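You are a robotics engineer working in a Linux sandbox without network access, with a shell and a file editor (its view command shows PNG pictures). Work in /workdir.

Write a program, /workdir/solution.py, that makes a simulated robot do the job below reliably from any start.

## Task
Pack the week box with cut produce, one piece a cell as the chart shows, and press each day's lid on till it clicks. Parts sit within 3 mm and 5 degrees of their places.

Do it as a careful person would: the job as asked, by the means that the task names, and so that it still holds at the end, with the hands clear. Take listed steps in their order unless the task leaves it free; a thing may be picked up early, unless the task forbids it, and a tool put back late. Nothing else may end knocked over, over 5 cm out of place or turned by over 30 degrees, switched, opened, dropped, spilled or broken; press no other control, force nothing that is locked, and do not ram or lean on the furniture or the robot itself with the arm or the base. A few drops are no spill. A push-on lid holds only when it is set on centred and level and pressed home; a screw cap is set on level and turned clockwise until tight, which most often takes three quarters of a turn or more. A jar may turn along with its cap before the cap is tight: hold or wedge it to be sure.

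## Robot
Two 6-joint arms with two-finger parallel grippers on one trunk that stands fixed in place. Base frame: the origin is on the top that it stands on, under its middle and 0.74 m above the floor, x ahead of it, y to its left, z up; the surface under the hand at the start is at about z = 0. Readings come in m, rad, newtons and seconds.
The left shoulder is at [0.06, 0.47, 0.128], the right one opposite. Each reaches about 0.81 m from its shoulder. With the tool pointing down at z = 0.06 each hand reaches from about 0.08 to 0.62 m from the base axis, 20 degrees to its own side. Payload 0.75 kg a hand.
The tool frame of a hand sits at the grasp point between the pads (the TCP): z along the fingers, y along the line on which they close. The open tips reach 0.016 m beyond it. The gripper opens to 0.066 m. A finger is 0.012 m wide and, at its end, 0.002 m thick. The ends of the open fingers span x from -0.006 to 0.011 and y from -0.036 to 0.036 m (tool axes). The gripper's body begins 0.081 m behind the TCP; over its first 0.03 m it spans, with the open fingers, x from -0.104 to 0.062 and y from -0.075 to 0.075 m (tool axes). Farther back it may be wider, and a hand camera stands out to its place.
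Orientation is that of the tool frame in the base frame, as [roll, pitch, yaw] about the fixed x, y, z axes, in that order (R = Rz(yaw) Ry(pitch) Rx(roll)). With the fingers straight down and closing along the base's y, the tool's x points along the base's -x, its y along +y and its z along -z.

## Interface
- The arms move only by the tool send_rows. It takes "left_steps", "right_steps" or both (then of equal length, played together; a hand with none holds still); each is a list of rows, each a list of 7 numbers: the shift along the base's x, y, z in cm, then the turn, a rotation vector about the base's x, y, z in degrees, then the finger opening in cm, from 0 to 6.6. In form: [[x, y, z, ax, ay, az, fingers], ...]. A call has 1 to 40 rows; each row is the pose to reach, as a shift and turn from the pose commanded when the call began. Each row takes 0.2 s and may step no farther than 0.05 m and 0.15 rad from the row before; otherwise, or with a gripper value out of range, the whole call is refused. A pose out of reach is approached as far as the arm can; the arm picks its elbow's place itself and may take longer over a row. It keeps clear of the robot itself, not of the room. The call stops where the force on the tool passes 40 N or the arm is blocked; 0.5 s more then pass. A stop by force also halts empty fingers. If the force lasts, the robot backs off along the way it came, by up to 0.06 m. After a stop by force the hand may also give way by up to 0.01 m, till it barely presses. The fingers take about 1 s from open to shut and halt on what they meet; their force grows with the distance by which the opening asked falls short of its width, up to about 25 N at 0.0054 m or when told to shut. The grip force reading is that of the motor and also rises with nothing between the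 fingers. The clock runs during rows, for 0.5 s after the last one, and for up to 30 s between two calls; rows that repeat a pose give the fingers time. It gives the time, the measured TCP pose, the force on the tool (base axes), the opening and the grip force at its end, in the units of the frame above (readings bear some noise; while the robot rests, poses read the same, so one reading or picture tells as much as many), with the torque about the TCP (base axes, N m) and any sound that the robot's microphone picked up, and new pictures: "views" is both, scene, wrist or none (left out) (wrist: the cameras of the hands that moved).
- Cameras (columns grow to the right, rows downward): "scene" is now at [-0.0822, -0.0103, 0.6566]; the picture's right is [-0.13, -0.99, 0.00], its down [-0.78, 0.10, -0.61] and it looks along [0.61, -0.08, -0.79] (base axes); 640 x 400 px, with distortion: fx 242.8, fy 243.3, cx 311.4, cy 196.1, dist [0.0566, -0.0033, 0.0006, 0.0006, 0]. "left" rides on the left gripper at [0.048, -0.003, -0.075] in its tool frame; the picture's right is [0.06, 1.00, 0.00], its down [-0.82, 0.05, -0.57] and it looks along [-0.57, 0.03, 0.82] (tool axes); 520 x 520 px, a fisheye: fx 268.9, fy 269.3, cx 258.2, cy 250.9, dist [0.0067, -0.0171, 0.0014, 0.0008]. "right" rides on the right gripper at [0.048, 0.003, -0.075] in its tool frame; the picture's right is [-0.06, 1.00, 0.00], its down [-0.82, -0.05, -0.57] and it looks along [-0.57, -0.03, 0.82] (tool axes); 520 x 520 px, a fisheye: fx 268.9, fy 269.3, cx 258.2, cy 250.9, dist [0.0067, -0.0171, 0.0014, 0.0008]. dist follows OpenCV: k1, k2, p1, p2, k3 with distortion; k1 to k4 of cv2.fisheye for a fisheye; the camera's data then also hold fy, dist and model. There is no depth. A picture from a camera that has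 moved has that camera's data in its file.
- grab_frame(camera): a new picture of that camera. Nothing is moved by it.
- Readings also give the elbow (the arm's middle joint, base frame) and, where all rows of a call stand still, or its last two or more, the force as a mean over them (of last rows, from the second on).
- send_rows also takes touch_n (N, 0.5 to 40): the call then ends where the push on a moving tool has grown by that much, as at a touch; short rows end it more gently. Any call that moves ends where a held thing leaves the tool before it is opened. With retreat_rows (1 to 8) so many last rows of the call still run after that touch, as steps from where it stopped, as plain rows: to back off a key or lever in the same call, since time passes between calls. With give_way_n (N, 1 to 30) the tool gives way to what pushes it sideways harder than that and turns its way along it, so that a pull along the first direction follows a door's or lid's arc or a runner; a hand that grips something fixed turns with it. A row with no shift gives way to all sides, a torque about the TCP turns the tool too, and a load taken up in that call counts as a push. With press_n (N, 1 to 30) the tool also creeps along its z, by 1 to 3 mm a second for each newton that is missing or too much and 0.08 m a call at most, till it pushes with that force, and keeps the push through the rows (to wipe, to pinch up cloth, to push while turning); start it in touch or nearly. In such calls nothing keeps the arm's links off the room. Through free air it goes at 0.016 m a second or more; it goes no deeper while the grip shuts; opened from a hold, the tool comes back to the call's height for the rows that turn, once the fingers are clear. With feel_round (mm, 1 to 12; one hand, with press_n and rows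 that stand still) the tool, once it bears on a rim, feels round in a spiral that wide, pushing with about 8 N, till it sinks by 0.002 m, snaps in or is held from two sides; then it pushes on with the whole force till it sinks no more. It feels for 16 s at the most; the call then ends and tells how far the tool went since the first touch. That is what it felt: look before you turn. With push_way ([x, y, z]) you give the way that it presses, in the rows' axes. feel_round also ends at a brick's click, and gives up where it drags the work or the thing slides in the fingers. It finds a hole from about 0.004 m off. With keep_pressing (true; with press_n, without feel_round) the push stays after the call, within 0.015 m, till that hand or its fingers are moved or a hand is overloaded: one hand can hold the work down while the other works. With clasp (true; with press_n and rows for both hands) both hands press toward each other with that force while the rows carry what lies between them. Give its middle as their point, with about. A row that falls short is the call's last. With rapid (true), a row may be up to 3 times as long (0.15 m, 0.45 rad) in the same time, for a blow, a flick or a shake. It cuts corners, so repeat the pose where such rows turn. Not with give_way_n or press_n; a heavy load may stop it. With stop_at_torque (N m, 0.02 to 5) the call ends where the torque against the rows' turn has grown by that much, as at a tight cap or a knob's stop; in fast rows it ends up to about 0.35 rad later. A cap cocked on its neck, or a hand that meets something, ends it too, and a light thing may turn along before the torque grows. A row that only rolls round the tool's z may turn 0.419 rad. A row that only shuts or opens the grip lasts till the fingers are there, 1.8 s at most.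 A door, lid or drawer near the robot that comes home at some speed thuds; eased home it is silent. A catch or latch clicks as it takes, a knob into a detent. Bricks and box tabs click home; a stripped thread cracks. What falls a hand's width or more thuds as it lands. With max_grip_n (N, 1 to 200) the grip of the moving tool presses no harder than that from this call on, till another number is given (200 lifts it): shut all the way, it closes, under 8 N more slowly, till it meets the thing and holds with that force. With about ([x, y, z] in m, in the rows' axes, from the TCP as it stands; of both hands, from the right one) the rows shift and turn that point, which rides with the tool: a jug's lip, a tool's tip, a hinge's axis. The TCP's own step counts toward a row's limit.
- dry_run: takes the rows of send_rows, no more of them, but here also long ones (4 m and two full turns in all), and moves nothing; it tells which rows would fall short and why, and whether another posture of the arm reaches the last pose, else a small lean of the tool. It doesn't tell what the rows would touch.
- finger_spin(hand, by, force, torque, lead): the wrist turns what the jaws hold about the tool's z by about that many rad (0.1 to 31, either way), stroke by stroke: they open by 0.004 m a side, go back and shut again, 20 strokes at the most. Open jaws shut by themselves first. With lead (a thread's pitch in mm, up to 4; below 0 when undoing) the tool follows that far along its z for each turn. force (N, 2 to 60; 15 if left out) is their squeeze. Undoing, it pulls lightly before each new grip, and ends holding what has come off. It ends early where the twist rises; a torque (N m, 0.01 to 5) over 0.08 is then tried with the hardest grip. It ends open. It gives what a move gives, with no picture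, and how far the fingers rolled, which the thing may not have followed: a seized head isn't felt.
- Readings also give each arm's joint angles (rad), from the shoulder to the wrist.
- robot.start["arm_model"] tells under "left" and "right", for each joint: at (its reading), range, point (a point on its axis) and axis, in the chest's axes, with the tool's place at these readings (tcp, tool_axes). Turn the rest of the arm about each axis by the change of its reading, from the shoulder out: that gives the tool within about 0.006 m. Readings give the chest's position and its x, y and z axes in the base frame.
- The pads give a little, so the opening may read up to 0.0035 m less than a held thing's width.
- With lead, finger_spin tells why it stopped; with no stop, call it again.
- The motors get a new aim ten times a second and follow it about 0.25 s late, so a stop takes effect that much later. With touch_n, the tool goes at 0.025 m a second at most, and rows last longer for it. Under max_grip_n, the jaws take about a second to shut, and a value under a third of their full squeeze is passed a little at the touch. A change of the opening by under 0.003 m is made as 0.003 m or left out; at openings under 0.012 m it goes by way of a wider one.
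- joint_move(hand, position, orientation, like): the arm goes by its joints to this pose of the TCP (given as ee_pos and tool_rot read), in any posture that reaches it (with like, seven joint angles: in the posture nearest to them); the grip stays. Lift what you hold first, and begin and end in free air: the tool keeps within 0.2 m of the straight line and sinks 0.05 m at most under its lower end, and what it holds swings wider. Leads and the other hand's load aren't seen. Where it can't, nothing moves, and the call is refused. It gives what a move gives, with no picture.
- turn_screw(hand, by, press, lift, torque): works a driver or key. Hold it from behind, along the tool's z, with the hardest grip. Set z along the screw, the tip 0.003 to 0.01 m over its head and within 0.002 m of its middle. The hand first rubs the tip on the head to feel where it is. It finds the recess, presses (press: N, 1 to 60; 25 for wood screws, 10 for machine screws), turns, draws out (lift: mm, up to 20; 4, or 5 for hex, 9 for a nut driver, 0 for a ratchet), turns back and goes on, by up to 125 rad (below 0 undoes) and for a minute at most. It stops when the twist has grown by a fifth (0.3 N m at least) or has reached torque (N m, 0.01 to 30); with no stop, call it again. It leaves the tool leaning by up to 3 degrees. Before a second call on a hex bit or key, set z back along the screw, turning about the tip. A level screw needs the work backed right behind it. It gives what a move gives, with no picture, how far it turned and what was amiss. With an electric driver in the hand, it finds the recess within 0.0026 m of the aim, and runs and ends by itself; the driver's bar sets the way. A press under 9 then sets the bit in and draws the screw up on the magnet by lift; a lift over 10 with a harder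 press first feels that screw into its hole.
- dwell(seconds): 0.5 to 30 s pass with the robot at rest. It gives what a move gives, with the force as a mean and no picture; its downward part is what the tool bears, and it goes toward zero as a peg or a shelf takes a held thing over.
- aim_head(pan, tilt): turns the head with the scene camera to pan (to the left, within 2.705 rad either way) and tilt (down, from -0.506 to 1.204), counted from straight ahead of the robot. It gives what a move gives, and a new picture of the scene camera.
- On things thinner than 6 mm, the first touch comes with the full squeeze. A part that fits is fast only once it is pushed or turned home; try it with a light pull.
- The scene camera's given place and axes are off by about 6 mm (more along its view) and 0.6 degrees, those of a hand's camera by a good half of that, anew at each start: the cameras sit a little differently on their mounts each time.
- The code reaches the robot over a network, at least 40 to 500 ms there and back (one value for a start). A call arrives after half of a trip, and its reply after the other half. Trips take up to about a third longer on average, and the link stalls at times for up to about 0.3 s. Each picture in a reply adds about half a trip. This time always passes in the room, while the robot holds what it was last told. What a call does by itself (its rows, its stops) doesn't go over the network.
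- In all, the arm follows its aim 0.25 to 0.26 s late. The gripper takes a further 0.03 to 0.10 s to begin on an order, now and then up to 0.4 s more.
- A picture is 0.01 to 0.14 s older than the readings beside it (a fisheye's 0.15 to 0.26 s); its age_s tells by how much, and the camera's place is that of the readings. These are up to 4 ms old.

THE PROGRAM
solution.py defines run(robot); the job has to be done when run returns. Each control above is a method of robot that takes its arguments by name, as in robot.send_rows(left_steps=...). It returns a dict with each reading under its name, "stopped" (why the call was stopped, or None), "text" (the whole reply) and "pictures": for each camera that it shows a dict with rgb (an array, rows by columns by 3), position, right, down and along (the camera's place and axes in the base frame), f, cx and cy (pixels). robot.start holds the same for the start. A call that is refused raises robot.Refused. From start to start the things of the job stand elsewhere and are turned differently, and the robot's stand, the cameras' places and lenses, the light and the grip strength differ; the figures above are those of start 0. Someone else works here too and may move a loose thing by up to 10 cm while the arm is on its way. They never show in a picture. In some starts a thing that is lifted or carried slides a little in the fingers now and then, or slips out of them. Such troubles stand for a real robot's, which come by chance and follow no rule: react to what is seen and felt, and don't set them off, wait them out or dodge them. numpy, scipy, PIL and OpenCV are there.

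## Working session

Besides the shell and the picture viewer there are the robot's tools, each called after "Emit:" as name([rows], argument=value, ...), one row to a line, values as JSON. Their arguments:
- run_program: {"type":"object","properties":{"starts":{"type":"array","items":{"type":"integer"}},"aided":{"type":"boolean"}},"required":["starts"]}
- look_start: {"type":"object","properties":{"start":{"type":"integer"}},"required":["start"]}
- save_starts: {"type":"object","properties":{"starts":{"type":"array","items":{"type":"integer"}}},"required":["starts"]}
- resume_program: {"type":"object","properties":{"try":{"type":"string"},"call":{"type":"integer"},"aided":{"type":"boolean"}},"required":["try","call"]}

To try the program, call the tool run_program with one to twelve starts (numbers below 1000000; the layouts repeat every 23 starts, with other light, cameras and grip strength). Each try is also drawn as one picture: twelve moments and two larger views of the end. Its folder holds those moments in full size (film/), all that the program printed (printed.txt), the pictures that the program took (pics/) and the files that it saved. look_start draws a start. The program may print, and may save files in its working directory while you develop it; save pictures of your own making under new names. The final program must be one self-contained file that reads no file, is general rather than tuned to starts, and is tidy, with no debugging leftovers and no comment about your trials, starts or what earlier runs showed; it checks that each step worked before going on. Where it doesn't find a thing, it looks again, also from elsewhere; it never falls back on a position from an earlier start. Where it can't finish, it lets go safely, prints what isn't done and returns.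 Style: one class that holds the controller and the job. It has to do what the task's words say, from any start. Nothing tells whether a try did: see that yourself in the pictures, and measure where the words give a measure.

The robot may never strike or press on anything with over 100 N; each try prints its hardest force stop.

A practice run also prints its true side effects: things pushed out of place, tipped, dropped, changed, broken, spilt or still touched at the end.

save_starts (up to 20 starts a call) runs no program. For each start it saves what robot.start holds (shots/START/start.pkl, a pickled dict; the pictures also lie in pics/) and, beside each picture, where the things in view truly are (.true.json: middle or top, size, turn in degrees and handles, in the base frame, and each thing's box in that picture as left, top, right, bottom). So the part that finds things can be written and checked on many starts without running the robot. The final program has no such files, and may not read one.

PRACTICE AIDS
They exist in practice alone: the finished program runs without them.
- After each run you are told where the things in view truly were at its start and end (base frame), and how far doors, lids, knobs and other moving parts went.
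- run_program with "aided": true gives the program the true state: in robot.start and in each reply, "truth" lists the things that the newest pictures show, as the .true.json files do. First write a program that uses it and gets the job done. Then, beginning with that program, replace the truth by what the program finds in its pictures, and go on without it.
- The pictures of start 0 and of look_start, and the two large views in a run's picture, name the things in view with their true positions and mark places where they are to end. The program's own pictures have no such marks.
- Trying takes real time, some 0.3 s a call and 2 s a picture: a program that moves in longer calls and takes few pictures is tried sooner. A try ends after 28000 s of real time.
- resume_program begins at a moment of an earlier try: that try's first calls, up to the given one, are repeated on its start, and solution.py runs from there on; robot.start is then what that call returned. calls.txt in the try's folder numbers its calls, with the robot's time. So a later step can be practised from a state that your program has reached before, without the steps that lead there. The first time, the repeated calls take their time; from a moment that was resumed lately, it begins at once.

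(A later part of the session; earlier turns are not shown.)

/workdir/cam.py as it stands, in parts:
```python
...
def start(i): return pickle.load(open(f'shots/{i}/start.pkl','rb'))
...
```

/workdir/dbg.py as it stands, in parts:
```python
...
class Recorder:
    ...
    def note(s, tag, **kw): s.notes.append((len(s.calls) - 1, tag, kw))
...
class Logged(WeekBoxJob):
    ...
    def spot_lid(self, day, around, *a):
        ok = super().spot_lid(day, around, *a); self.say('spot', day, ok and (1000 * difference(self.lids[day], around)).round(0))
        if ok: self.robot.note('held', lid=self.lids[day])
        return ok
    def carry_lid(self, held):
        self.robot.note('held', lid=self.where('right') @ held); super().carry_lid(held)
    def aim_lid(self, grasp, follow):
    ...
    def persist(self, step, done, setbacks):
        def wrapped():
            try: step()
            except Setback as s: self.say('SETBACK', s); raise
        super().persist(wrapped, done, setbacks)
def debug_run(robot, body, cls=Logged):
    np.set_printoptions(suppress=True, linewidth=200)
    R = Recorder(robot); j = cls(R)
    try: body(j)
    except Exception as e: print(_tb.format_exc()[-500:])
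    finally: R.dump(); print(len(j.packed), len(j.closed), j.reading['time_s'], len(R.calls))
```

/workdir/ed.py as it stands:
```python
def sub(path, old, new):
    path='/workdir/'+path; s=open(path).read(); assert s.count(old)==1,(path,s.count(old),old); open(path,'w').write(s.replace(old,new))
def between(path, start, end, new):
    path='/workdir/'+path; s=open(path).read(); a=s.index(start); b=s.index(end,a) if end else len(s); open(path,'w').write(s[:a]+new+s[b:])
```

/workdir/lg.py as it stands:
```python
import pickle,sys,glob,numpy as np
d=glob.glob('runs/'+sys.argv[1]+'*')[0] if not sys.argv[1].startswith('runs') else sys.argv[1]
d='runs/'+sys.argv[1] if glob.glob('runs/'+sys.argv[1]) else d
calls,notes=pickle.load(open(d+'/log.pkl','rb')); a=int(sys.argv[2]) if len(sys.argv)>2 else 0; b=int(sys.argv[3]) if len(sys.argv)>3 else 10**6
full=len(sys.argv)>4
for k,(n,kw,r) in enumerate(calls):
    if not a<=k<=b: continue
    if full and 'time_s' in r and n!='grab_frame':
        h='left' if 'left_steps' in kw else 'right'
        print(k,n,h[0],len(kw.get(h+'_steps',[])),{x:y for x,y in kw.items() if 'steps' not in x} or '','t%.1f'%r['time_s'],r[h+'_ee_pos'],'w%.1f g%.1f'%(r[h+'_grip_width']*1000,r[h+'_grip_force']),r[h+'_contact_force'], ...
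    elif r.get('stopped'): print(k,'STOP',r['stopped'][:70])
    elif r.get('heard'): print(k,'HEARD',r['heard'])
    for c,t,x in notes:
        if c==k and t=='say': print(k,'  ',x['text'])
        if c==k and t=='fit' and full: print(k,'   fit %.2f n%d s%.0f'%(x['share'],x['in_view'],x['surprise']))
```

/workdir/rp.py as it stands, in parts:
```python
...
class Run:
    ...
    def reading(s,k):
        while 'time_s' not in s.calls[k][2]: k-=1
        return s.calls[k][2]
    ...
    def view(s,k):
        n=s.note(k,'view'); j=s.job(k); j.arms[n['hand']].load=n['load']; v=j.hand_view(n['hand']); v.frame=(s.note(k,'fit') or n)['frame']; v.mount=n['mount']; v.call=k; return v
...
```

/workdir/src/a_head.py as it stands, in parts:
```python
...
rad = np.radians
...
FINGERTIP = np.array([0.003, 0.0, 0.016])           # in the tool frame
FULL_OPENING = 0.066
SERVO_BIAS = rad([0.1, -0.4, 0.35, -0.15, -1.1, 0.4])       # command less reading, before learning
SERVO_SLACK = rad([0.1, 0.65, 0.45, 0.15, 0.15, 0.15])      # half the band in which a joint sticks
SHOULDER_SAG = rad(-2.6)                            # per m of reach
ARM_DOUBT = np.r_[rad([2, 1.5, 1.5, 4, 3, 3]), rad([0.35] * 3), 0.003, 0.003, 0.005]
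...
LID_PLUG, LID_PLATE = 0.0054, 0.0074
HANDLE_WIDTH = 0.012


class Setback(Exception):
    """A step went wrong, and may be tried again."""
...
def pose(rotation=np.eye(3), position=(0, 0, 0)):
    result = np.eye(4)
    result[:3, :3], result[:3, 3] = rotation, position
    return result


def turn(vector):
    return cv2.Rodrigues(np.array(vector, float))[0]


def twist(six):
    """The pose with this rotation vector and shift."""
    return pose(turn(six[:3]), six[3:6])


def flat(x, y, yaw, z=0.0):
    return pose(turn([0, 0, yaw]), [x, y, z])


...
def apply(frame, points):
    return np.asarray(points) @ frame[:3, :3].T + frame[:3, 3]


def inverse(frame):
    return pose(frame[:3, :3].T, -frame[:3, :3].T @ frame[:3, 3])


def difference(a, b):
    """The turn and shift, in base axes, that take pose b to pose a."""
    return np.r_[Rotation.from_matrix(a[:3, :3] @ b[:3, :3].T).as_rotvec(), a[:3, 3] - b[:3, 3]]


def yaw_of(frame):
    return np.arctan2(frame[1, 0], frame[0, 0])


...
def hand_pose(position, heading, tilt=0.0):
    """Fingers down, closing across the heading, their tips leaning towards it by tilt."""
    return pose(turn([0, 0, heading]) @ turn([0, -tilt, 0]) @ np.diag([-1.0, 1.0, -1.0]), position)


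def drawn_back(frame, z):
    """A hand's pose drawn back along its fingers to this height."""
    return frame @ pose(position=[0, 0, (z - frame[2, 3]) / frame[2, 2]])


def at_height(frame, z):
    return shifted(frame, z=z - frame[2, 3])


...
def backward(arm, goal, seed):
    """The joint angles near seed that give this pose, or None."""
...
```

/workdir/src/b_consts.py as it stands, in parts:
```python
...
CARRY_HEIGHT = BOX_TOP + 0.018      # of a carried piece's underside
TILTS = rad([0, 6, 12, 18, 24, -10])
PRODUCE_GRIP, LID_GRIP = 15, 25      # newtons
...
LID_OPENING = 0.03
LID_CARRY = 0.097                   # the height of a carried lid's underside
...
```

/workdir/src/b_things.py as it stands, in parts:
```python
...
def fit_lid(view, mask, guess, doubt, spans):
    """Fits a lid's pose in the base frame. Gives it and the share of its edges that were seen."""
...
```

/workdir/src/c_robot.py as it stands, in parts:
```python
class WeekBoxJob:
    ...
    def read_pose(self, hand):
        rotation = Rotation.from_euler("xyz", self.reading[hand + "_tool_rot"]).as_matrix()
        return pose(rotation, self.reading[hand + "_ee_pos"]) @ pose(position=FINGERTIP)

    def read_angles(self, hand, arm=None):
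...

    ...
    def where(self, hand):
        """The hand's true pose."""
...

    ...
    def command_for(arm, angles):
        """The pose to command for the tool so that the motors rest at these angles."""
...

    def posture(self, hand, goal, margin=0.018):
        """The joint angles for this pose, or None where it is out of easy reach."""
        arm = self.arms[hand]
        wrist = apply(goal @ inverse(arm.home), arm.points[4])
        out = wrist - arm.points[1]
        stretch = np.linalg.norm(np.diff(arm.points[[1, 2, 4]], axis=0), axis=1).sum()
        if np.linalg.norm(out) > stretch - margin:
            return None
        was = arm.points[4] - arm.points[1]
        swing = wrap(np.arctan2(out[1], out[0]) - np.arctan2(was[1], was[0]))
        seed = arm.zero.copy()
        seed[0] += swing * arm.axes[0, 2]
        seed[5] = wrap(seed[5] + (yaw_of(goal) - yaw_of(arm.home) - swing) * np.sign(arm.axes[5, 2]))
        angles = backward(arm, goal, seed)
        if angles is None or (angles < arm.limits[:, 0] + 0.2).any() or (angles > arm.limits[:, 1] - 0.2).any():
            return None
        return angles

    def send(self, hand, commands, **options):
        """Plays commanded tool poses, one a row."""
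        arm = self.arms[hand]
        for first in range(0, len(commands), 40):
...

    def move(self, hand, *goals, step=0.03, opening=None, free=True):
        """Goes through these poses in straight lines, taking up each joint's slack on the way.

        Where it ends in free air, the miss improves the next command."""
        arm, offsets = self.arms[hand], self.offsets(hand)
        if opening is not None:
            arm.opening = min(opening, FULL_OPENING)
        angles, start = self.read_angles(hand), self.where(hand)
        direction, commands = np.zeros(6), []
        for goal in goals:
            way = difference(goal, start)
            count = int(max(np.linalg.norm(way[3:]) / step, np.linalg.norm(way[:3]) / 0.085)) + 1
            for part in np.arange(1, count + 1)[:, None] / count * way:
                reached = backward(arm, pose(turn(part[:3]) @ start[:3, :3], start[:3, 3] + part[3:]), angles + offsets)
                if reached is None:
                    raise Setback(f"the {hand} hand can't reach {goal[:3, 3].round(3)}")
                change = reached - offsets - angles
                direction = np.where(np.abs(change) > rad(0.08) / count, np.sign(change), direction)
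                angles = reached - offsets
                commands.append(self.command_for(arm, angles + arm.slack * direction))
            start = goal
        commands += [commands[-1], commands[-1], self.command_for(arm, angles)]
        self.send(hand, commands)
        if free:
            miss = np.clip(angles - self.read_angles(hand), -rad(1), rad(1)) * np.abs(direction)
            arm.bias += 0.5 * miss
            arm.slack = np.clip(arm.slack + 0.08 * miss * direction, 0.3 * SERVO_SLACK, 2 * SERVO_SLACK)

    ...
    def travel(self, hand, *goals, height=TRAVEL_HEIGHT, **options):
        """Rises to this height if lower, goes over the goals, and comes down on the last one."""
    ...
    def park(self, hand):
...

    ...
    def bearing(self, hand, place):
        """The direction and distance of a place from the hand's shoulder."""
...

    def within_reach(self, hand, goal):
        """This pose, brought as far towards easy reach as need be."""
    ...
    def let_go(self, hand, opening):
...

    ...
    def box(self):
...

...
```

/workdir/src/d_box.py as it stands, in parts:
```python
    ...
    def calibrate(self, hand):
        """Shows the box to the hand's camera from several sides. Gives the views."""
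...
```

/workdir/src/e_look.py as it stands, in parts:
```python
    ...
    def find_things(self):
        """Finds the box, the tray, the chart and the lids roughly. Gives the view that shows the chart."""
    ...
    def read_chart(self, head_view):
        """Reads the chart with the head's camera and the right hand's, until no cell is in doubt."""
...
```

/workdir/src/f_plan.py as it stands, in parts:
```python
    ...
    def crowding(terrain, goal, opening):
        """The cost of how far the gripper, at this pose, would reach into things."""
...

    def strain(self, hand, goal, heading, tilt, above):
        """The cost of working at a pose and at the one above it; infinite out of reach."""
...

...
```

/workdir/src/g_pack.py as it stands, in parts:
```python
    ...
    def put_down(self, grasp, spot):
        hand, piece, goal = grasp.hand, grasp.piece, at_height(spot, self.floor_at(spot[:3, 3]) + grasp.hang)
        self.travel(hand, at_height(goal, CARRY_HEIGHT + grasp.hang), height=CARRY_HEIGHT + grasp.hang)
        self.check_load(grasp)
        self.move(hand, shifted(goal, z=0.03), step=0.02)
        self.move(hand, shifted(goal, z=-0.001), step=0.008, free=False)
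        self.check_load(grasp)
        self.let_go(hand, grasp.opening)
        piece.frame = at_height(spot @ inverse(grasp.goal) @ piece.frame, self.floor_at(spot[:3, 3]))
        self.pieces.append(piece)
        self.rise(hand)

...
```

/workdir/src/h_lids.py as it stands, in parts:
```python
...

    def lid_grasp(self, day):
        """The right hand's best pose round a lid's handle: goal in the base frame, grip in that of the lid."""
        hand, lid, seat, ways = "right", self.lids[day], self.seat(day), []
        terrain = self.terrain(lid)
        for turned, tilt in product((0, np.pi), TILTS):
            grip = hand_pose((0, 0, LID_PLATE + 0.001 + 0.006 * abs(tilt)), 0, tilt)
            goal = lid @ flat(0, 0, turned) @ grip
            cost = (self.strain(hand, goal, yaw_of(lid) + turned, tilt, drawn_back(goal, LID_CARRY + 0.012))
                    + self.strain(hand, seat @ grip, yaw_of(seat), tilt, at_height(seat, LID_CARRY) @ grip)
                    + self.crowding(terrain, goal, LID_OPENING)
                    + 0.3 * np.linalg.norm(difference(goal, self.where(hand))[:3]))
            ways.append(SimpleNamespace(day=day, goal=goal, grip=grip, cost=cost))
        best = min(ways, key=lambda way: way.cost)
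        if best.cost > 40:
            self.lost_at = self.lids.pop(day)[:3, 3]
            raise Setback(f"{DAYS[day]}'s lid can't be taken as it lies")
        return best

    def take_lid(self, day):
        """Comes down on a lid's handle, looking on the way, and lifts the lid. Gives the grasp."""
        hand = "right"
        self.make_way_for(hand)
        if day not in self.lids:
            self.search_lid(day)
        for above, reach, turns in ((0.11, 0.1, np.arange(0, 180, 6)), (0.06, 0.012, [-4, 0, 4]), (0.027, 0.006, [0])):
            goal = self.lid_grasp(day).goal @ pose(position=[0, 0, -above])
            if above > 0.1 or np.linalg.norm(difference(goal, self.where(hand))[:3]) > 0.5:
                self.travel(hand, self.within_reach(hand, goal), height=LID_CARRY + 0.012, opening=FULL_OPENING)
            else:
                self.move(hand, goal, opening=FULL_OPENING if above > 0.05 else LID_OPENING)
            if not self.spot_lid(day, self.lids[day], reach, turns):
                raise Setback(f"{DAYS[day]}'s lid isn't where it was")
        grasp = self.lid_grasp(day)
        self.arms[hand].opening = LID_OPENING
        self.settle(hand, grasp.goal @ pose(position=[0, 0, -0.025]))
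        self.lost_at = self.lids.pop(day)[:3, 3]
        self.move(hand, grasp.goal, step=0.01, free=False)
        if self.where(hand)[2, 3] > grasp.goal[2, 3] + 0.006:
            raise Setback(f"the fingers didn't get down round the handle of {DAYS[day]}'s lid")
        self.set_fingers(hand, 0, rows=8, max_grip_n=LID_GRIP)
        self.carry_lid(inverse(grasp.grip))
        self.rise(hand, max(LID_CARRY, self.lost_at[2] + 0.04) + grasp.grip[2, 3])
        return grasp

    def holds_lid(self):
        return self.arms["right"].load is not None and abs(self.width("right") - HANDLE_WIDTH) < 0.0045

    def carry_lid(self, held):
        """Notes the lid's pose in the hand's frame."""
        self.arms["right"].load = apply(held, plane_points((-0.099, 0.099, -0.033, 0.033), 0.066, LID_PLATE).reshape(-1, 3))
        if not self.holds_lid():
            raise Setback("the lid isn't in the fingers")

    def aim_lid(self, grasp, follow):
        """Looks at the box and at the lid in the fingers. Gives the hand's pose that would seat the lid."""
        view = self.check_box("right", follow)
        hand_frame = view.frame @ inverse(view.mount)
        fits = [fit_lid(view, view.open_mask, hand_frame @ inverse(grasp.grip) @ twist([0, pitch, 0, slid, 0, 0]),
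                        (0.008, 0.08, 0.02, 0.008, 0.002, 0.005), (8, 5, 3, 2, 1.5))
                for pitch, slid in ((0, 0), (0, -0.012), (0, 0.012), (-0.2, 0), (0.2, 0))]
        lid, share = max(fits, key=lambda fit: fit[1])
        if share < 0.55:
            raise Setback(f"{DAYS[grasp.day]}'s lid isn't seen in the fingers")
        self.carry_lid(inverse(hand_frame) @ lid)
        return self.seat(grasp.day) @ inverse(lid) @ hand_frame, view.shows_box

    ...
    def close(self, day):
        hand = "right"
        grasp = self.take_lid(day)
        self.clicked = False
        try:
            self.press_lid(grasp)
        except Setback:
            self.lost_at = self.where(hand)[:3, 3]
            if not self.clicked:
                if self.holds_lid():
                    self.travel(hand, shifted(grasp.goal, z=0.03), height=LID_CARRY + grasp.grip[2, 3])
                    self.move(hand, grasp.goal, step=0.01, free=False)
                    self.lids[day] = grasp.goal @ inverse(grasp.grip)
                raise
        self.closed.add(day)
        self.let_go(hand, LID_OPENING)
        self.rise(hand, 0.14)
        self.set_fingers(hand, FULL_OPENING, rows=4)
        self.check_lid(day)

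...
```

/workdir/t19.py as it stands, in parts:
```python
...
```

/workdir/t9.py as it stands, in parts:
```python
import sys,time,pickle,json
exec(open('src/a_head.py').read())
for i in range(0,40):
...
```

```bash
cd /workdir && cat > p1.py <<'E'
from ed import *
sub('src/a_head.py','HANDLE_WIDTH = 0.012\n','HANDLE_LENGTH, HANDLE_WIDTH = 0.053, 0.012\n')
sub('src/a_head.py','''def yaw_of(frame):''','''def waypoints(start, goal, step, angle):
    """The poses on the straight way from start to goal, no more than this shift and turn apart."""
    way = difference(goal, start)
    count = int(max(np.linalg.norm(way[3:]) / step, np.linalg.norm(way[:3]) / angle)) + 1
    return [pose(turn(part[:3]) @ start[:3, :3], start[:3, 3] + part[3:])
            for part in np.arange(1, count + 1)[:, None] / count * way]


def yaw_of(frame):''')
sub('src/a_head.py','''FULL_OPENING = 0.066
''','''FULL_OPENING = 0.066
KNUCKLES = np.array([(0, 0.034, -0.08), (0, -0.034, -0.08)])        # in the hand's frame
BASE_RADIUS, BASE_HEIGHT = 0.148, 0.17              # the room round an arm's base that they keep out of
''')
sub('src/b_consts.py','TILTS = rad([0, 6, 12, 18, 24, -10])','TILTS = rad([0, 6, 12, 18, 24, -10, -20])')
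sub('src/c_robot.py','''        if np.linalg.norm(out) > stretch - margin:
            return None
''','''        if np.linalg.norm(out) > stretch - margin:
            return None
        if any(point[2] < BASE_HEIGHT and self.bearing(hand, point)[1] < BASE_RADIUS for point in apply(goal, KNUCKLES)):
            return None
''')
between('src/c_robot.py','''        arm = self.arms[hand]
        for first in range(0, len(commands), 40):''','''    def move(''','''        arm = self.arms[hand]
        commands = waypoints(arm.command, commands[0], 0.048, 0.14) + commands[1:]
        for first in range(0, len(commands), 40):
            steps = [difference(command, arm.command) for command in commands[first:first + 40]]
            rows = [np.r_[100 * step[3:], np.degrees(step[:3]), 100 * arm.opening].tolist() for step in steps]
            try:
                self.reading = self.robot.send_rows(**{hand + "_steps": rows}, **options)
            except self.robot.Refused as refusal:
                raise Setback(f"a move of the {hand} hand was refused: {refusal}") from None
            self.clicked |= any(sound in str(self.reading.get("heard")) for sound in ("snap", "click"))
            arm.command = commands[first + len(rows) - 1]
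            if self.reading["stopped"]:
                arm.command = self.read_pose(hand) @ pose(position=-FINGERTIP)
                raise Setback(self.reading["stopped"].split(";")[0])
            if "out of reach" in self.reading["text"]:
                arm.command = self.command_for(arm, self.read_angles(hand))
                raise Setback(f"the {hand} hand fell short of its aim")

''')
between('src/c_robot.py','''            way = difference(goal, start)
            count''','''                if reached is None:''','''            way = waypoints(start, goal, step, 0.085)
            for waypoint in way:
                reached = backward(arm, waypoint, angles + offsets)
''')
sub('src/c_robot.py','rad(0.08) / count','rad(0.08) / len(way)')
between('src/h_lids.py','''    def lid_grasp(''','''        best = min(ways''','''    def lid_grasp(self, day):
        """The right hand's best pose round a lid's handle: goal in the base frame, grip in that of the lid.

        Close to the arm's base there is only room to take the handle by its ends."""
        hand, lid, seat, ways = "right", self.lids[day], self.seat(day), []
        terrain = self.terrain(lid)
        for turned, heading, tilt in product((0, np.pi), rad([0, 90, -90]), TILTS):
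            width, opening = (HANDLE_LENGTH, FULL_OPENING) if heading else (HANDLE_WIDTH, LID_OPENING)
            grip = hand_pose((0, 0, LID_PLATE + 0.001 + 0.006 * abs(tilt)), heading, tilt)
            goal = lid @ flat(0, 0, turned) @ grip
            cost = (self.strain(hand, goal, yaw_of(lid) + turned + heading, tilt, drawn_back(goal, LID_CARRY + 0.012))
                    + self.strain(hand, seat @ grip, yaw_of(seat) + heading, tilt, at_height(seat, LID_CARRY) @ grip)
                    + self.crowding(terrain, goal, opening) + 3 * abs(heading)
                    + 0.3 * np.linalg.norm(difference(goal, self.where(hand))[:3]))
            ways.append(SimpleNamespace(day=day, goal=goal, grip=grip, heading=heading, width=width, opening=opening, cost=cost))
''')
between('src/h_lids.py','''            goal = self.lid_grasp(day).goal @''','''            if not self.spot_lid(day, self.lids[day]''','''            grasp = self.lid_grasp(day)
            goal = grasp.goal @ pose(position=[0, 0, -above])
            if above > 0.1 or np.linalg.norm(difference(goal, self.where(hand))[:3]) > 0.5:
                self.travel(hand, self.within_reach(hand, goal), height=LID_CARRY + 0.012, opening=FULL_OPENING)
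            else:
                self.move(hand, goal, opening=FULL_OPENING if above > 0.05 else grasp.opening)
''')
sub('src/h_lids.py','self.arms[hand].opening = LID_OPENING\n','self.arms[hand].opening = grasp.opening\n')
sub('src/h_lids.py','self.carry_lid(inverse(grasp.grip))','self.carry_lid(grasp, inverse(grasp.grip))')
sub('src/h_lids.py','''    def holds_lid(self):
        return self.arms["right"].load is not None and abs(self.width("right") - HANDLE_WIDTH) < 0.0045

    def carry_lid(self, held):''','''    def holds_lid(self, grasp):
        return self.arms["right"].load is not None and abs(self.width("right") - grasp.width) < 0.0045

    def carry_lid(self, grasp, held):''')
sub('src/h_lids.py','if not self.holds_lid():','if not self.holds_lid(grasp):')
sub('src/h_lids.py','if self.holds_lid():','if self.holds_lid(grasp):')
sub('src/h_lids.py','self.carry_lid(inverse(hand_frame) @ lid)','self.carry_lid(grasp, inverse(hand_frame) @ lid)')
sub('src/h_lids.py','self.let_go(hand, LID_OPENING)','self.let_go(hand, grasp.opening)')
between('src/h_lids.py','''        fits = [fit_lid(view, view.open_mask''','''        lid, share = max(fits''','''        doubt = (0.08, 0.008, 0.04, 0.002, 0.008, 0.005) if grasp.heading else (0.008, 0.08, 0.02, 0.008, 0.002, 0.005)
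        fits = [fit_lid(view, view.open_mask, hand_frame @ twist([0, pitch, 0, slid, 0, 0]) @ inverse(grasp.grip), doubt, (8, 5, 3, 2, 1.5))
                for pitch, slid in ((0, 0), (0, -0.012), (0, 0.012), (-0.2, 0), (0.2, 0))]
''')
sub('dbg.py','''    def carry_lid(self, held):
        self.robot.note('held', lid=self.where('right') @ held); super().carry_lid(held)''','''    def carry_lid(self, grasp, held):
        self.robot.note('held', lid=self.where('right') @ held); super().carry_lid(grasp, held)''')
E
python3 p1.py; cat > e6.py <<'E'
def run(robot):
    def body(j):
        hv=j.find_things(); j.calibrate('right'); j.read_chart(hv); j.lost_at=j.box[:3,3]
        for day in (0,1):
            j.persist(lambda: j.close(day), lambda: day in j.closed, 3)
        j.park('right')
    debug_run(robot,body)
E
python3 build.py e6.py
```

```text
(no output)
```

Emit:
run_program(starts=[11,2], aided=true)

```text
start 11: the program ran to its end; ended at 162 s after 78 calls; force stops 1, the hardest at 40 N; side effects: none; picture: runs/019_start11/film.png
truly, at the start (base frame, m): week box middle [0.297, -0.157, 0.03], turned -88.0 degrees; kale floret middle [0.408, 0.259, 0.023], turned -82.0 degrees; cucumber round middle [0.343, 0.257, 0.024], turned -66.0 degrees; apple wedge middle [0.151, 0.248, 0.018], turned -65.0 degrees; carrot stub middle [0.28, 0.252, 0.019], turned -87.0 degrees; apple wedge middle [0.155, 0.175, 0.018], turned -105.0 degrees; pineapple cube middle [0.217, 0.248, 0.025], turned -87.0 degrees; pineapple cube middle [0.22, 0.177, 0.025], turned -63.0 degrees; kale floret middle [0.411, 0.188, 0.023], turned -88.0 degrees; cucumber round middle [0.348, 0.185, 0.024], turned -101.0 degrees; apple wedge middle [0.16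, 0.103, 0.018], turned -106.0 degrees; carrot stub middle [0.282, 0.181, 0.019], turned -108.0 degrees; kale floret middle [0.414, 0.114, 0.023], turned -105.0 degrees; cucumber round middle [0.349, 0.112, 0.024], turned -67.0 degrees; pineapple cube middle [0.221, 0.108, 0.025], turned -102.0 degrees; carrot stub middle [0.286, 0.111, 0.019], turned -67.0 degrees
truly, at the end (base frame, m): week box middle [0.297, -0.157, 0.03], turned -88.0 degrees; kale floret middle [0.408, 0.259, 0.023], turned -82.0 degrees; cucumber round middle [0.343, 0.257, 0.024], turned -66.0 degrees; apple wedge middle [0.151, 0.248, 0.018], turned -65.0 degrees; carrot stub middle [0.28, 0.252, 0.019], turned -87.0 degrees; apple wedge middle [0.155, 0.175, 0.018], turned -105.0 degrees; pineapple cube middle [0.217, 0.248, 0.025], turned -87.0 degrees; pineapple cube middle [0.22, 0.177, 0.025], turned -63.0 degrees; kale floret middle [0.411, 0.188, 0.023], turned -88.0 degrees; cucumber round middle [0.348, 0.185, 0.024], turned -101.0 degrees; apple wedge middle [0.16, 0.103, 0.018], turned -106.0 degrees; carrot stub middle [0.282, 0.181, 0.019], turned -108.0 degrees; kale floret middle [0.414, 0.114, 0.023], turned -105.0 degrees; cucumber round middle [0.349, 0.112, 0.024], turned -67.0 degrees; pineapple cube middle [0.221, 0.108, 0.025], turned -102.0 degrees; carrot stub middle [0.286, 0.111, 0.019], turned -67.0 degrees
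Setback: Monday's lid isn't where it was.
Setback: the box isn't seen under the lid.
Setback: stopped in row 10 (right hand): the force on the tool passed its limit at 40 N (the readings are from after the stop).
Setback: a move of the right hand was refused: row 2 steps farther than a row can; nothing moved.
~^^^
  File "solution.py", line 1775, in body
    j.persist(lambda: j.close(day), lambda: day in j.closed, 3)
    ~~~~~~~~~^^^^^^^^^^^^^^^^^^^^^^^^^^^^^^^^^^^^^^^^^^^^^^^^^^
  File "solution.py", line 1764, in persist
    super().persist(wrapped, done, setbacks)
    ~~~~~~~~~~~~~~~^^^^^^^^^^^^^^^^^^^^^^^^^
  File "solution.py", line 1667, in persist
    raise GiveUp(str(setback)) from None
<run_path>.GiveUp: a move of the right hand was refused: row 2 steps farther than a row can; nothing moved

0 0 160.9 78

start 2: the program ran to its end; ended at 193 s after 106 calls; force stops 0; side effects: none; picture: runs/019_start2/film.png
truly, at the start (base frame, m): week box middle [0.248, -0.162, 0.03], turned -86.0 degrees; kale floret middle [0.486, 0.228, 0.023], turned -86.0 degrees; cucumber round middle [0.421, 0.23, 0.024], turned -70.0 degrees; apple wedge middle [0.229, 0.235, 0.018], turned -69.0 degrees; carrot stub middle [0.357, 0.229, 0.019], turned -91.0 degrees; apple wedge middle [0.227, 0.161, 0.018], turned -109.0 degrees; pineapple cube middle [0.295, 0.23, 0.025], turned -91.0 degrees; pineapple cube middle [0.293, 0.159, 0.025], turned -67.0 degrees; kale floret middle [0.485, 0.157, 0.023], turned -92.0 degrees; cucumber round middle [0.421, 0.158, 0.024], turned -105.0 degrees; apple wedge middle [0.228, 0.09, 0.018], turned -110.0 degrees; carrot stub middle [0.355, 0.159, 0.019], turned -112.0 degrees; kale floret middle [0.482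, 0.083, 0.023], turned -109.0 degrees; cucumber round middle [0.417, 0.086, 0.024], turned -71.0 degrees; pineapple cube middle [0.289, 0.091, 0.025], turned -106.0 degrees; carrot stub middle [0.355, 0.089, 0.019], turned -71.0 degrees
truly, at the end (base frame, m): week box middle [0.183, -0.177, 0.03], turned -89.0 degrees; kale floret middle [0.486, 0.228, 0.023], turned -86.0 degrees; cucumber round middle [0.421, 0.23, 0.024], turned -70.0 degrees; apple wedge middle [0.229, 0.235, 0.018], turned -69.0 degrees; carrot stub middle [0.357, 0.229, 0.019], turned -91.0 degrees; apple wedge middle [0.227, 0.161, 0.018], turned -109.0 degrees; pineapple cube middle [0.295, 0.23, 0.025], turned -91.0 degrees; pineapple cube middle [0.293, 0.159, 0.025], turned -67.0 degrees; kale floret middle [0.485, 0.157, 0.023], turned -92.0 degrees; cucumber round middle [0.421, 0.158, 0.024], turned -105.0 degrees; apple wedge middle [0.228, 0.09, 0.018], turned -110.0 degrees; carrot stub middle [0.355, 0.159, 0.019], turned -112.0 degrees; kale floret middle [0.482, 0.083, 0.023], turned -109.0 degrees; cucumber round middle [0.417, 0.086, 0.024], turned -71.0 degrees; pineapple cube middle [0.289, 0.091, 0.025], turned -106.0 degrees; carrot stub middle [0.355, 0.089, 0.019], turned -71.0 degrees
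Setback: Tuesday's lid isn't on its seat.
Setback: Tuesday's lid isn't where it was.
Setback: Tuesday's lid isn't where it was.
Setback: Tuesday's lid isn't where it was.
, line 1768, in debug_run
    try: body(j)
         ~~~~^^^
  File "solution.py", line 1775, in body
    j.persist(lambda: j.close(day), lambda: day in j.closed, 3)
    ~~~~~~~~~^^^^^^^^^^^^^^^^^^^^^^^^^^^^^^^^^^^^^^^^^^^^^^^^^^
  File "solution.py", line 1764, in persist
    super().persist(wrapped, done, setbacks)
    ~~~~~~~~~~~~~~~^^^^^^^^^^^^^^^^^^^^^^^^^
  File "solution.py", line 1667, in persist
    raise GiveUp(str(setback)) from None
<run_path>.GiveUp: Tuesday's lid isn't where it was

0 1 192.4 107
```

```bash
cd /workdir && python3 lg.py 019_start11 30 80 f | cut -c1-200; echo; python3 lg.py 019_start2 55 107 f | cut -c1-200
```

```text
30 send_rows r 23  t72.3 [0.5861, -0.5352, 0.1361] w66.1 g0.2 [-0.8, 1.5, -0.5]  
31    spot 0 [-2. -4. -1. -1. -0.  0.]
32 send_rows r 5  t74.9 [0.5861, -0.5363, 0.0857] w66.1 g0.1 [-5.0, 3.3, -1.4]  
33    spot 0 [ 1. -2. -1.  0. -0. -0.]
34 send_rows r 5  t77.2 [0.5871, -0.5358, 0.0543] w30.1 g0.0 [-6.5, 5.9, 0.0]  
35    spot 0 [-1. -2. -0.  0. -1.  0.]
36 send_rows r 4  t79.4 [0.5882, -0.5357, 0.0496] w30.1 g0.1 [8.9, 5.9, 2.9]  
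37 send_rows r 4  t80.9 [0.5873, -0.5353, 0.0494] w30.1 g0.0 [-4.9, 7.9, 0.5]  
38 send_rows r 4  t82.4 [0.5865, -0.5352, 0.0497] w30.1 g0.2 [0.6, 7.8, 0.4]  
39 send_rows r 4  t84.0 [0.5878, -0.5354, 0.0491] w30.1 g0.0 [7.4, 8.7, 2.9]  
40 send_rows r 4  t85.5 [0.5862, -0.5356, 0.0493] w30.1 g0.1 [-6.1, 11.2, -1.3]  
41 send_rows r 6  t87.4 [0.5893, -0.5366, 0.0299] w30.1 g0.1 [-6.4, 12.3, 4.5]  
42 send_rows r 8 {'max_grip_n': 25} t90.5 [0.5905, -0.5362, 0.0298] w11.2 g20.9 [0.4, 11.8, 5.8]  
43 send_rows r 10  t93.3 [0.5869, -0.5353, 0.1046] w11.0 g21.1 [-3.5, 9.7, -9.1]  
44 send_rows r 36  t101.2 [0.3346, -0.0343, 0.1357] w11.0 g20.7 [-0.2, -0.4, -1.9]  
45    fit 0.85 n385 s1
45    aim 0 True [  1.6  77.2  59.4 -36.5  15.3 -57. ] slid [ -1. -66.   0.   9.   0.  -2.]
46 send_rows r 5  t103.5 [0.323, -0.0318, 0.1386] w11.0 g21.2 [-1.0, -0.5, -1.2]  
47    fit 0.88 n424 s0
47    aim 0 True [  1.6  22.3  49.4 -23.6  12.4 -62.1] slid [ -1. -85.   3.   9.   0.  -1.]
48 send_rows r 4  t105.5 [0.3197, -0.03, 0.1373] w11.0 g20.6 [-2.0, -3.2, -2.9]  
49    fit 0.89 n428 s0
49    aim 0 True [ -1.5 -36.7  50.4 -20.3  10.6 -59.3] slid [ -1. -45.  -1.   9.  -0.  -3.]
50 send_rows r 4  t107.5 [0.3144, -0.0256, 0.1402] w11.0 g21.0 [1.6, 2.6, -0.4]  
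51    fit 0.88 n437 s0
51    aim 0 True [ -3.   32.2  37.5 -15.5   6.5 -63.1] slid [ -0. -76.   1.   9.   0.  -1.]
52 send_rows r 4  t109.6 [0.3116, -0.0259, 0.1361] w11.0 g21.1 [-3.8, -6.1, -3.0]  
53 send_rows r 26  t115.6 [0.5868, -0.536, 0.0576] w11.0 g20.8 [-5.7, 5.8, -1.8]  
54 send_rows r 7  t117.8 [0.5898, -0.5351, 0.03] w11.0 g21.2 [-1.7, 6.6, 3.1]  
54    SETBACK the box isn't seen under the lid
55 send_rows r 5  t119.7 [0.5903, -0.5354, 0.0287] w19.1 g0.0 [8.8, 5.8, 3.3]  
56 send_rows r 9  t122.2 [0.5902, -0.5341, 0.1085] w19.1 g0.0 [9.6, 3.9, -1.4]  
57 send_rows r 5  t124.2 [0.5876, -0.5344, 0.1328] w65.9 g0.2 [2.3, 4.3, -4.3]  
58    spot 0 [-1. -2. 17.  3.  2. -0.]
59 send_rows r 5  t126.7 [0.5914, -0.5371, 0.0905] w65.9 g0.1 [10.8, 7.8, 5.0]  
60    spot 0 [ 2. -3.  0.  0. -0. -0.]
61 send_rows r 5  t129.0 [0.5915, -0.5358, 0.0547] w29.9 g0.0 [9.9, 8.0, 4.1]  
62    spot 0 [-1. -2. -2. -0. -0.  0.]
63 send_rows r 4  t131.2 [0.5903, -0.5362, 0.0507] w29.9 g0.1 [0.8, 8.4, 2.4]  
64 send_rows r 4  t132.7 [0.5897, -0.5359, 0.0512] w29.9 g0.1 [-4.9, 10.3, 1.1]  
65 send_rows r 4  t134.3 [0.5901, -0.5346, 0.0503] w29.9 g0.1 [-5.3, 12.6, 1.1]  
66 send_rows r 4  t135.9 [0.5909, -0.5349, 0.0502] w29.9 g0.0 [1.9, 11.9, 2.6]  
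67 send_rows r 4  t137.4 [0.5904, -0.5353, 0.0497] w29.9 g0.0 [-5.4, 13.5, 1.1]  
68 send_rows r 6  t139.5 [0.5927, -0.5365, 0.0273] w29.9 g0.0 [4.6, 14.9, 6.2]  
69 send_rows r 8 {'max_grip_n': 25} t142.5 [0.5926, -0.5364, 0.0274] w11.2 g21.1 [-2.4, 14.7, 3.6]  
70 send_rows r 10  t145.4 [0.5873, -0.5337, 0.0767] w11.0 g20.5 [5.4, -0.3, 1.3] stopped in row 10 (right hand): the force on the tool passed its limit at 40 N (the readings are from after the stop); 
70    SETBACK stopped in row 10 (right hand): the force on the tool passed its limit at 40 N (the readings are from after the stop)
71 send_rows r 5  t147.3 [0.5874, -0.5337, 0.0766] w19.1 g0.0 [3.2, -0.2, 0.5]  
72 send_rows r 7  t149.4 [0.5887, -0.5332, 0.1079] w19.1 g0.0 [-3.2, 11.9, -6.5]  
73 send_rows r 22  t154.6 [0.5699, -0.5705, 0.2222] w65.5 g0.0 [9.3, 0.2, 6.5]  
75    spot 0 [  -7.   -2. 1546.   -3.    4.    4.]
76 send_rows r 21  t160.9 [0.5926, -0.5378, 0.1409] w65.5 g0.0 [7.6, 8.9, 1.8]  
77    spot 0 [-2. -3.  1. -1. -0. -1.]
77    SETBACK a move of the right hand was refused: row 2 steps farther than a row can; nothing moved

55 send_rows r 6  t110.6 [0.2165, -0.4507, 0.0257] w65.9 g0.0 [4.7, -0.6, -2.3]  
56 send_rows r 8 {'max_grip_n': 25} t113.3 [0.2168, -0.4509, 0.0263] w55.0 g21.9 [0.2, -0.5, -0.6]  
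57 send_rows r 10  t116.0 [0.2163, -0.4495, 0.1237] w55.0 g22.2 [-3.0, 0.1, -2.0]  
58 send_rows r 33  t123.3 [0.1844, -0.1049, 0.1278] w55.0 g22.7 [-0.7, -3.4, -3.0]  
59    fit 0.86 n286 s1
59    aim 1 True [ 55.    4.7   0.1   2.7  -3.6 -48.2] slid [-46.  -1.   2.   0.   2.  -2.]
60 send_rows r 7  t125.8 [0.1862, -0.1068, 0.0905] w55.0 g22.4 [0.9, 2.6, -1.9]  
61    fit 0.81 n240 s3
61    aim 1 True [-45.4  -0.4   0.9   1.9  -1.2 -11. ] slid [-3. -2.  6. -0.  1. -1.]
62 send_rows r 4  t127.8 [0.1865, -0.1075, 0.0874] w55.0 g22.4 [0.1, 1.2, 0.2]  
63 send_rows r 4  t129.2 [0.1866, -0.1074, 0.0881] w55.0 g23.5 [0.1, 0.8, -0.1]  
64 send_rows r 4  t130.7 [0.1867, -0.1076, 0.0882] w55.0 g22.2 [-1.3, -4.6, -2.2]  
65 send_rows r 4  t132.2 [0.1877, -0.1062, 0.0876] w55.0 g22.4 [0.1, -0.6, -2.7]  
66 send_rows r 6  t134.1 [0.1884, -0.1068, 0.0806] w55.0 g22.2 [-0.4, 0.5, 3.6]  
67 send_rows r 4  t135.5 [0.1885, -0.1067, 0.0805] w55.0 g22.8 [-0.2, -0.7, 10.8]  
68 send_rows r 4  t137.0 [0.1883, -0.1071, 0.0797] w55.0 g22.4 [-1.7, -3.8, 17.3]  snap
69 send_rows r 4  t138.4 [0.1882, -0.1071, 0.0799] w55.0 g22.5 [0.0, -1.1, -3.8]  
70 send_rows r 5  t140.3 [0.1883, -0.107, 0.08] w65.9 g0.1 [2.0, 3.0, -0.2]  
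71 send_rows r 9  t142.8 [0.1887, -0.1074, 0.1545] w65.9 g0.0 [1.2, 2.1, -1.1]  
72 send_rows r 4  t144.2 [0.1887, -0.1074, 0.1546] w65.9 g0.1 [1.8, 2.9, 0.6]  
73    fit 0.82 n644 s1
73    SETBACK Tuesday's lid isn't on its seat
74 send_rows r 8  t146.9 [0.1902, -0.1048, 0.2151] w65.9 g0.1 [0.1, -0.3, -0.4]  
75    fit 0.78 n798 s1
76    spot 1 False
77 send_rows r 6  t149.8 [0.2395, -0.0411, 0.2163] w65.9 g0.0 [-3.5, -8.6, -5.1]  
78    fit 0.70 n507 s1
79    spot 1 False
80 send_rows r 9  t153.2 [0.2421, -0.1908, 0.2162] w65.9 g0.1 [0.2, 2.5, -1.3]  
81    fit 0.77 n939 s1
82    spot 1 False
83 send_rows r 11  t156.9 [0.0845, -0.0456, 0.215] w65.9 g0.0 [-0.8, -8.0, -4.6]  
84    fit 0.67 n602 s1
85    spot 1 False
86 send_rows r 8  t160.2 [0.0876, -0.1932, 0.2168] w65.9 g0.0 [1.2, 1.5, 0.3]  
87    fit 0.82 n969 s2
88    spot 1 [ 39. -18.   3. 101.  91.  49.]
89 send_rows r 20  t166.2 [0.1891, -0.1102, 0.1826] w65.9 g0.0 [0.5, -1.2, -1.9]  
90    spot 1 False
90    SETBACK Tuesday's lid isn't where it was
91 send_rows r 18  t171.1 [0.1906, -0.1015, 0.2144] w65.9 g0.0 [1.6, 4.0, 2.2]  
92    fit 0.79 n785 s1
93    spot 1 False
94 send_rows r 6  t174.0 [0.2363, -0.041, 0.2151] w65.9 g0.1 [-1.6, -4.3, -1.6]  
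95    fit 0.70 n513 s1
96    spot 1 False
97 send_rows r 9  t177.5 [0.2435, -0.1912, 0.2151] w65.9 g0.0 [0.1, -0.2, -0.4]  
98    fit 0.77 n935 s1
99    spot 1 [ -50.   47. 3135.  -50.   85.   55.]
100 send_rows r 15  t182.4 [0.1844, -0.1045, 0.1902] w65.9 g0.0 [2.6, 7.0, 2.7]  
101    spot 1 False
101    SETBACK Tuesday's lid isn't where it was
102 send_rows r 18  t187.0 [0.1877, -0.1055, 0.2159] w65.9 g0.1 [1.5, 5.0, 1.9]  
103    fit 0.78 n806 s0
104    spot 1 [-33. -22.   4.  -0.   1.  52.]
105 send_rows r 18  t192.4 [0.1866, -0.1042, 0.1832] w65.9 g0.0 [0.5, 2.6, -0.5]  
106    spot 1 False
106    SETBACK Tuesday's lid isn't where it was
```

```bash
cd /workdir && cat t46.py
```

```text
from t19 import *
r=Run(sys.argv[1]); a,b=int(sys.argv[2]),int(sys.argv[3]); ims=[]
for k in r.views():
    if a<=k<=b:
        v=r.view(k); h=r.note(k,'held'); items=[]
        if h: items.append((apply(h['lid'],lid_edges()[:,0]),(0,255,255)))
        f=r.note(k,'fit')
        if f: items.append((apply(flat(*f['state'][24:]),box_edges(())[::2,0]),(0,255,0)))
        im=draw(v,items,1.0); cv2.putText(im,str(k),(5,20),0,.7,(255,255,255),2); ims.append(im)
mont(ims,'v/a.png',4,.8)
```

View /workdir/runs/019_start11/film.png

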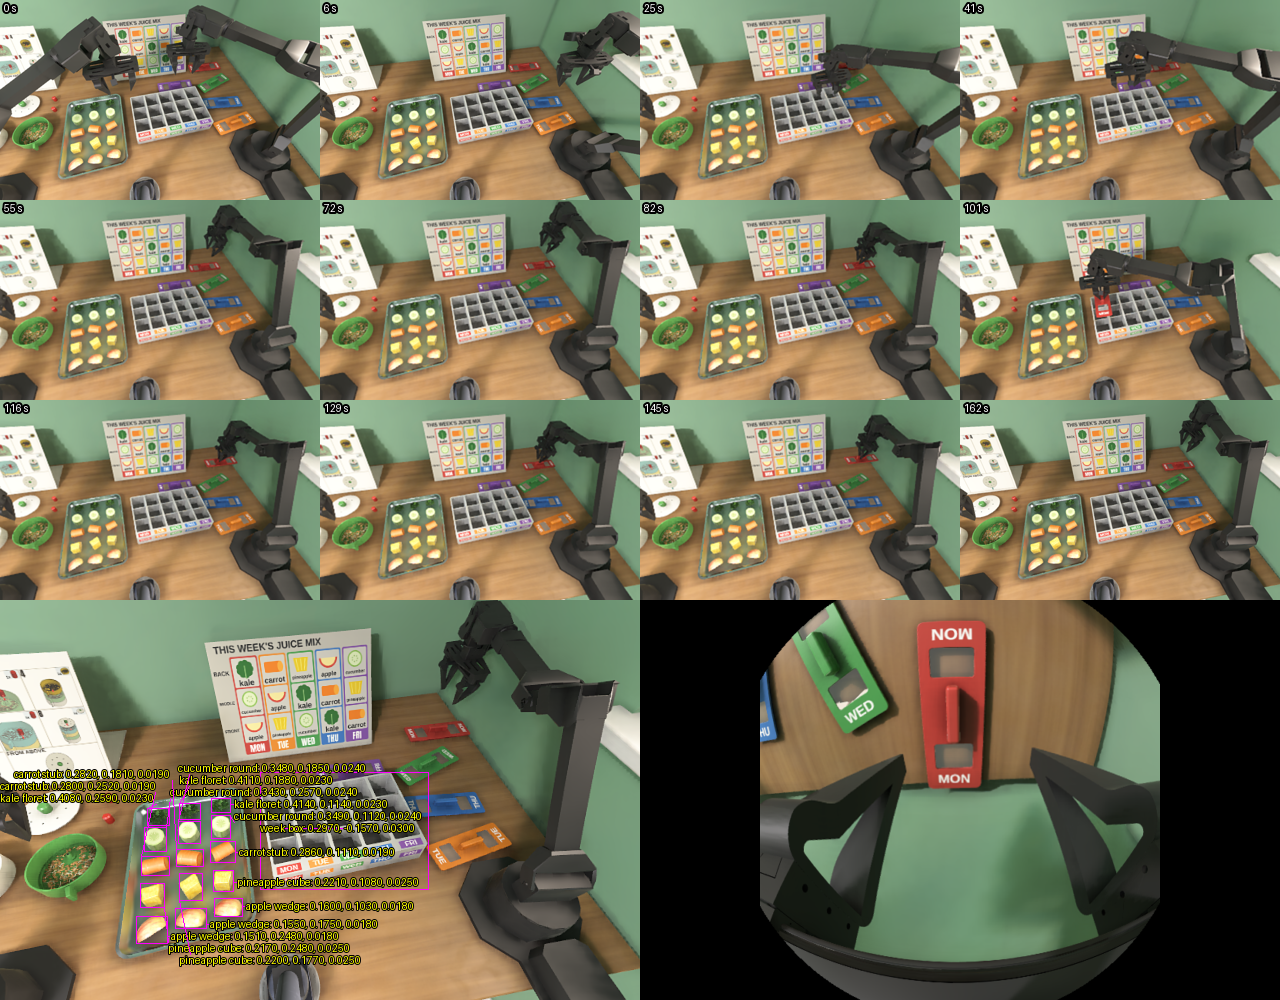

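```bash
cd /workdir && python3 t46.py 019_start11 22 78; cp v/a.png v/b.png; python3 t46.py 019_start2 48 90
```

```text
(no output)
```

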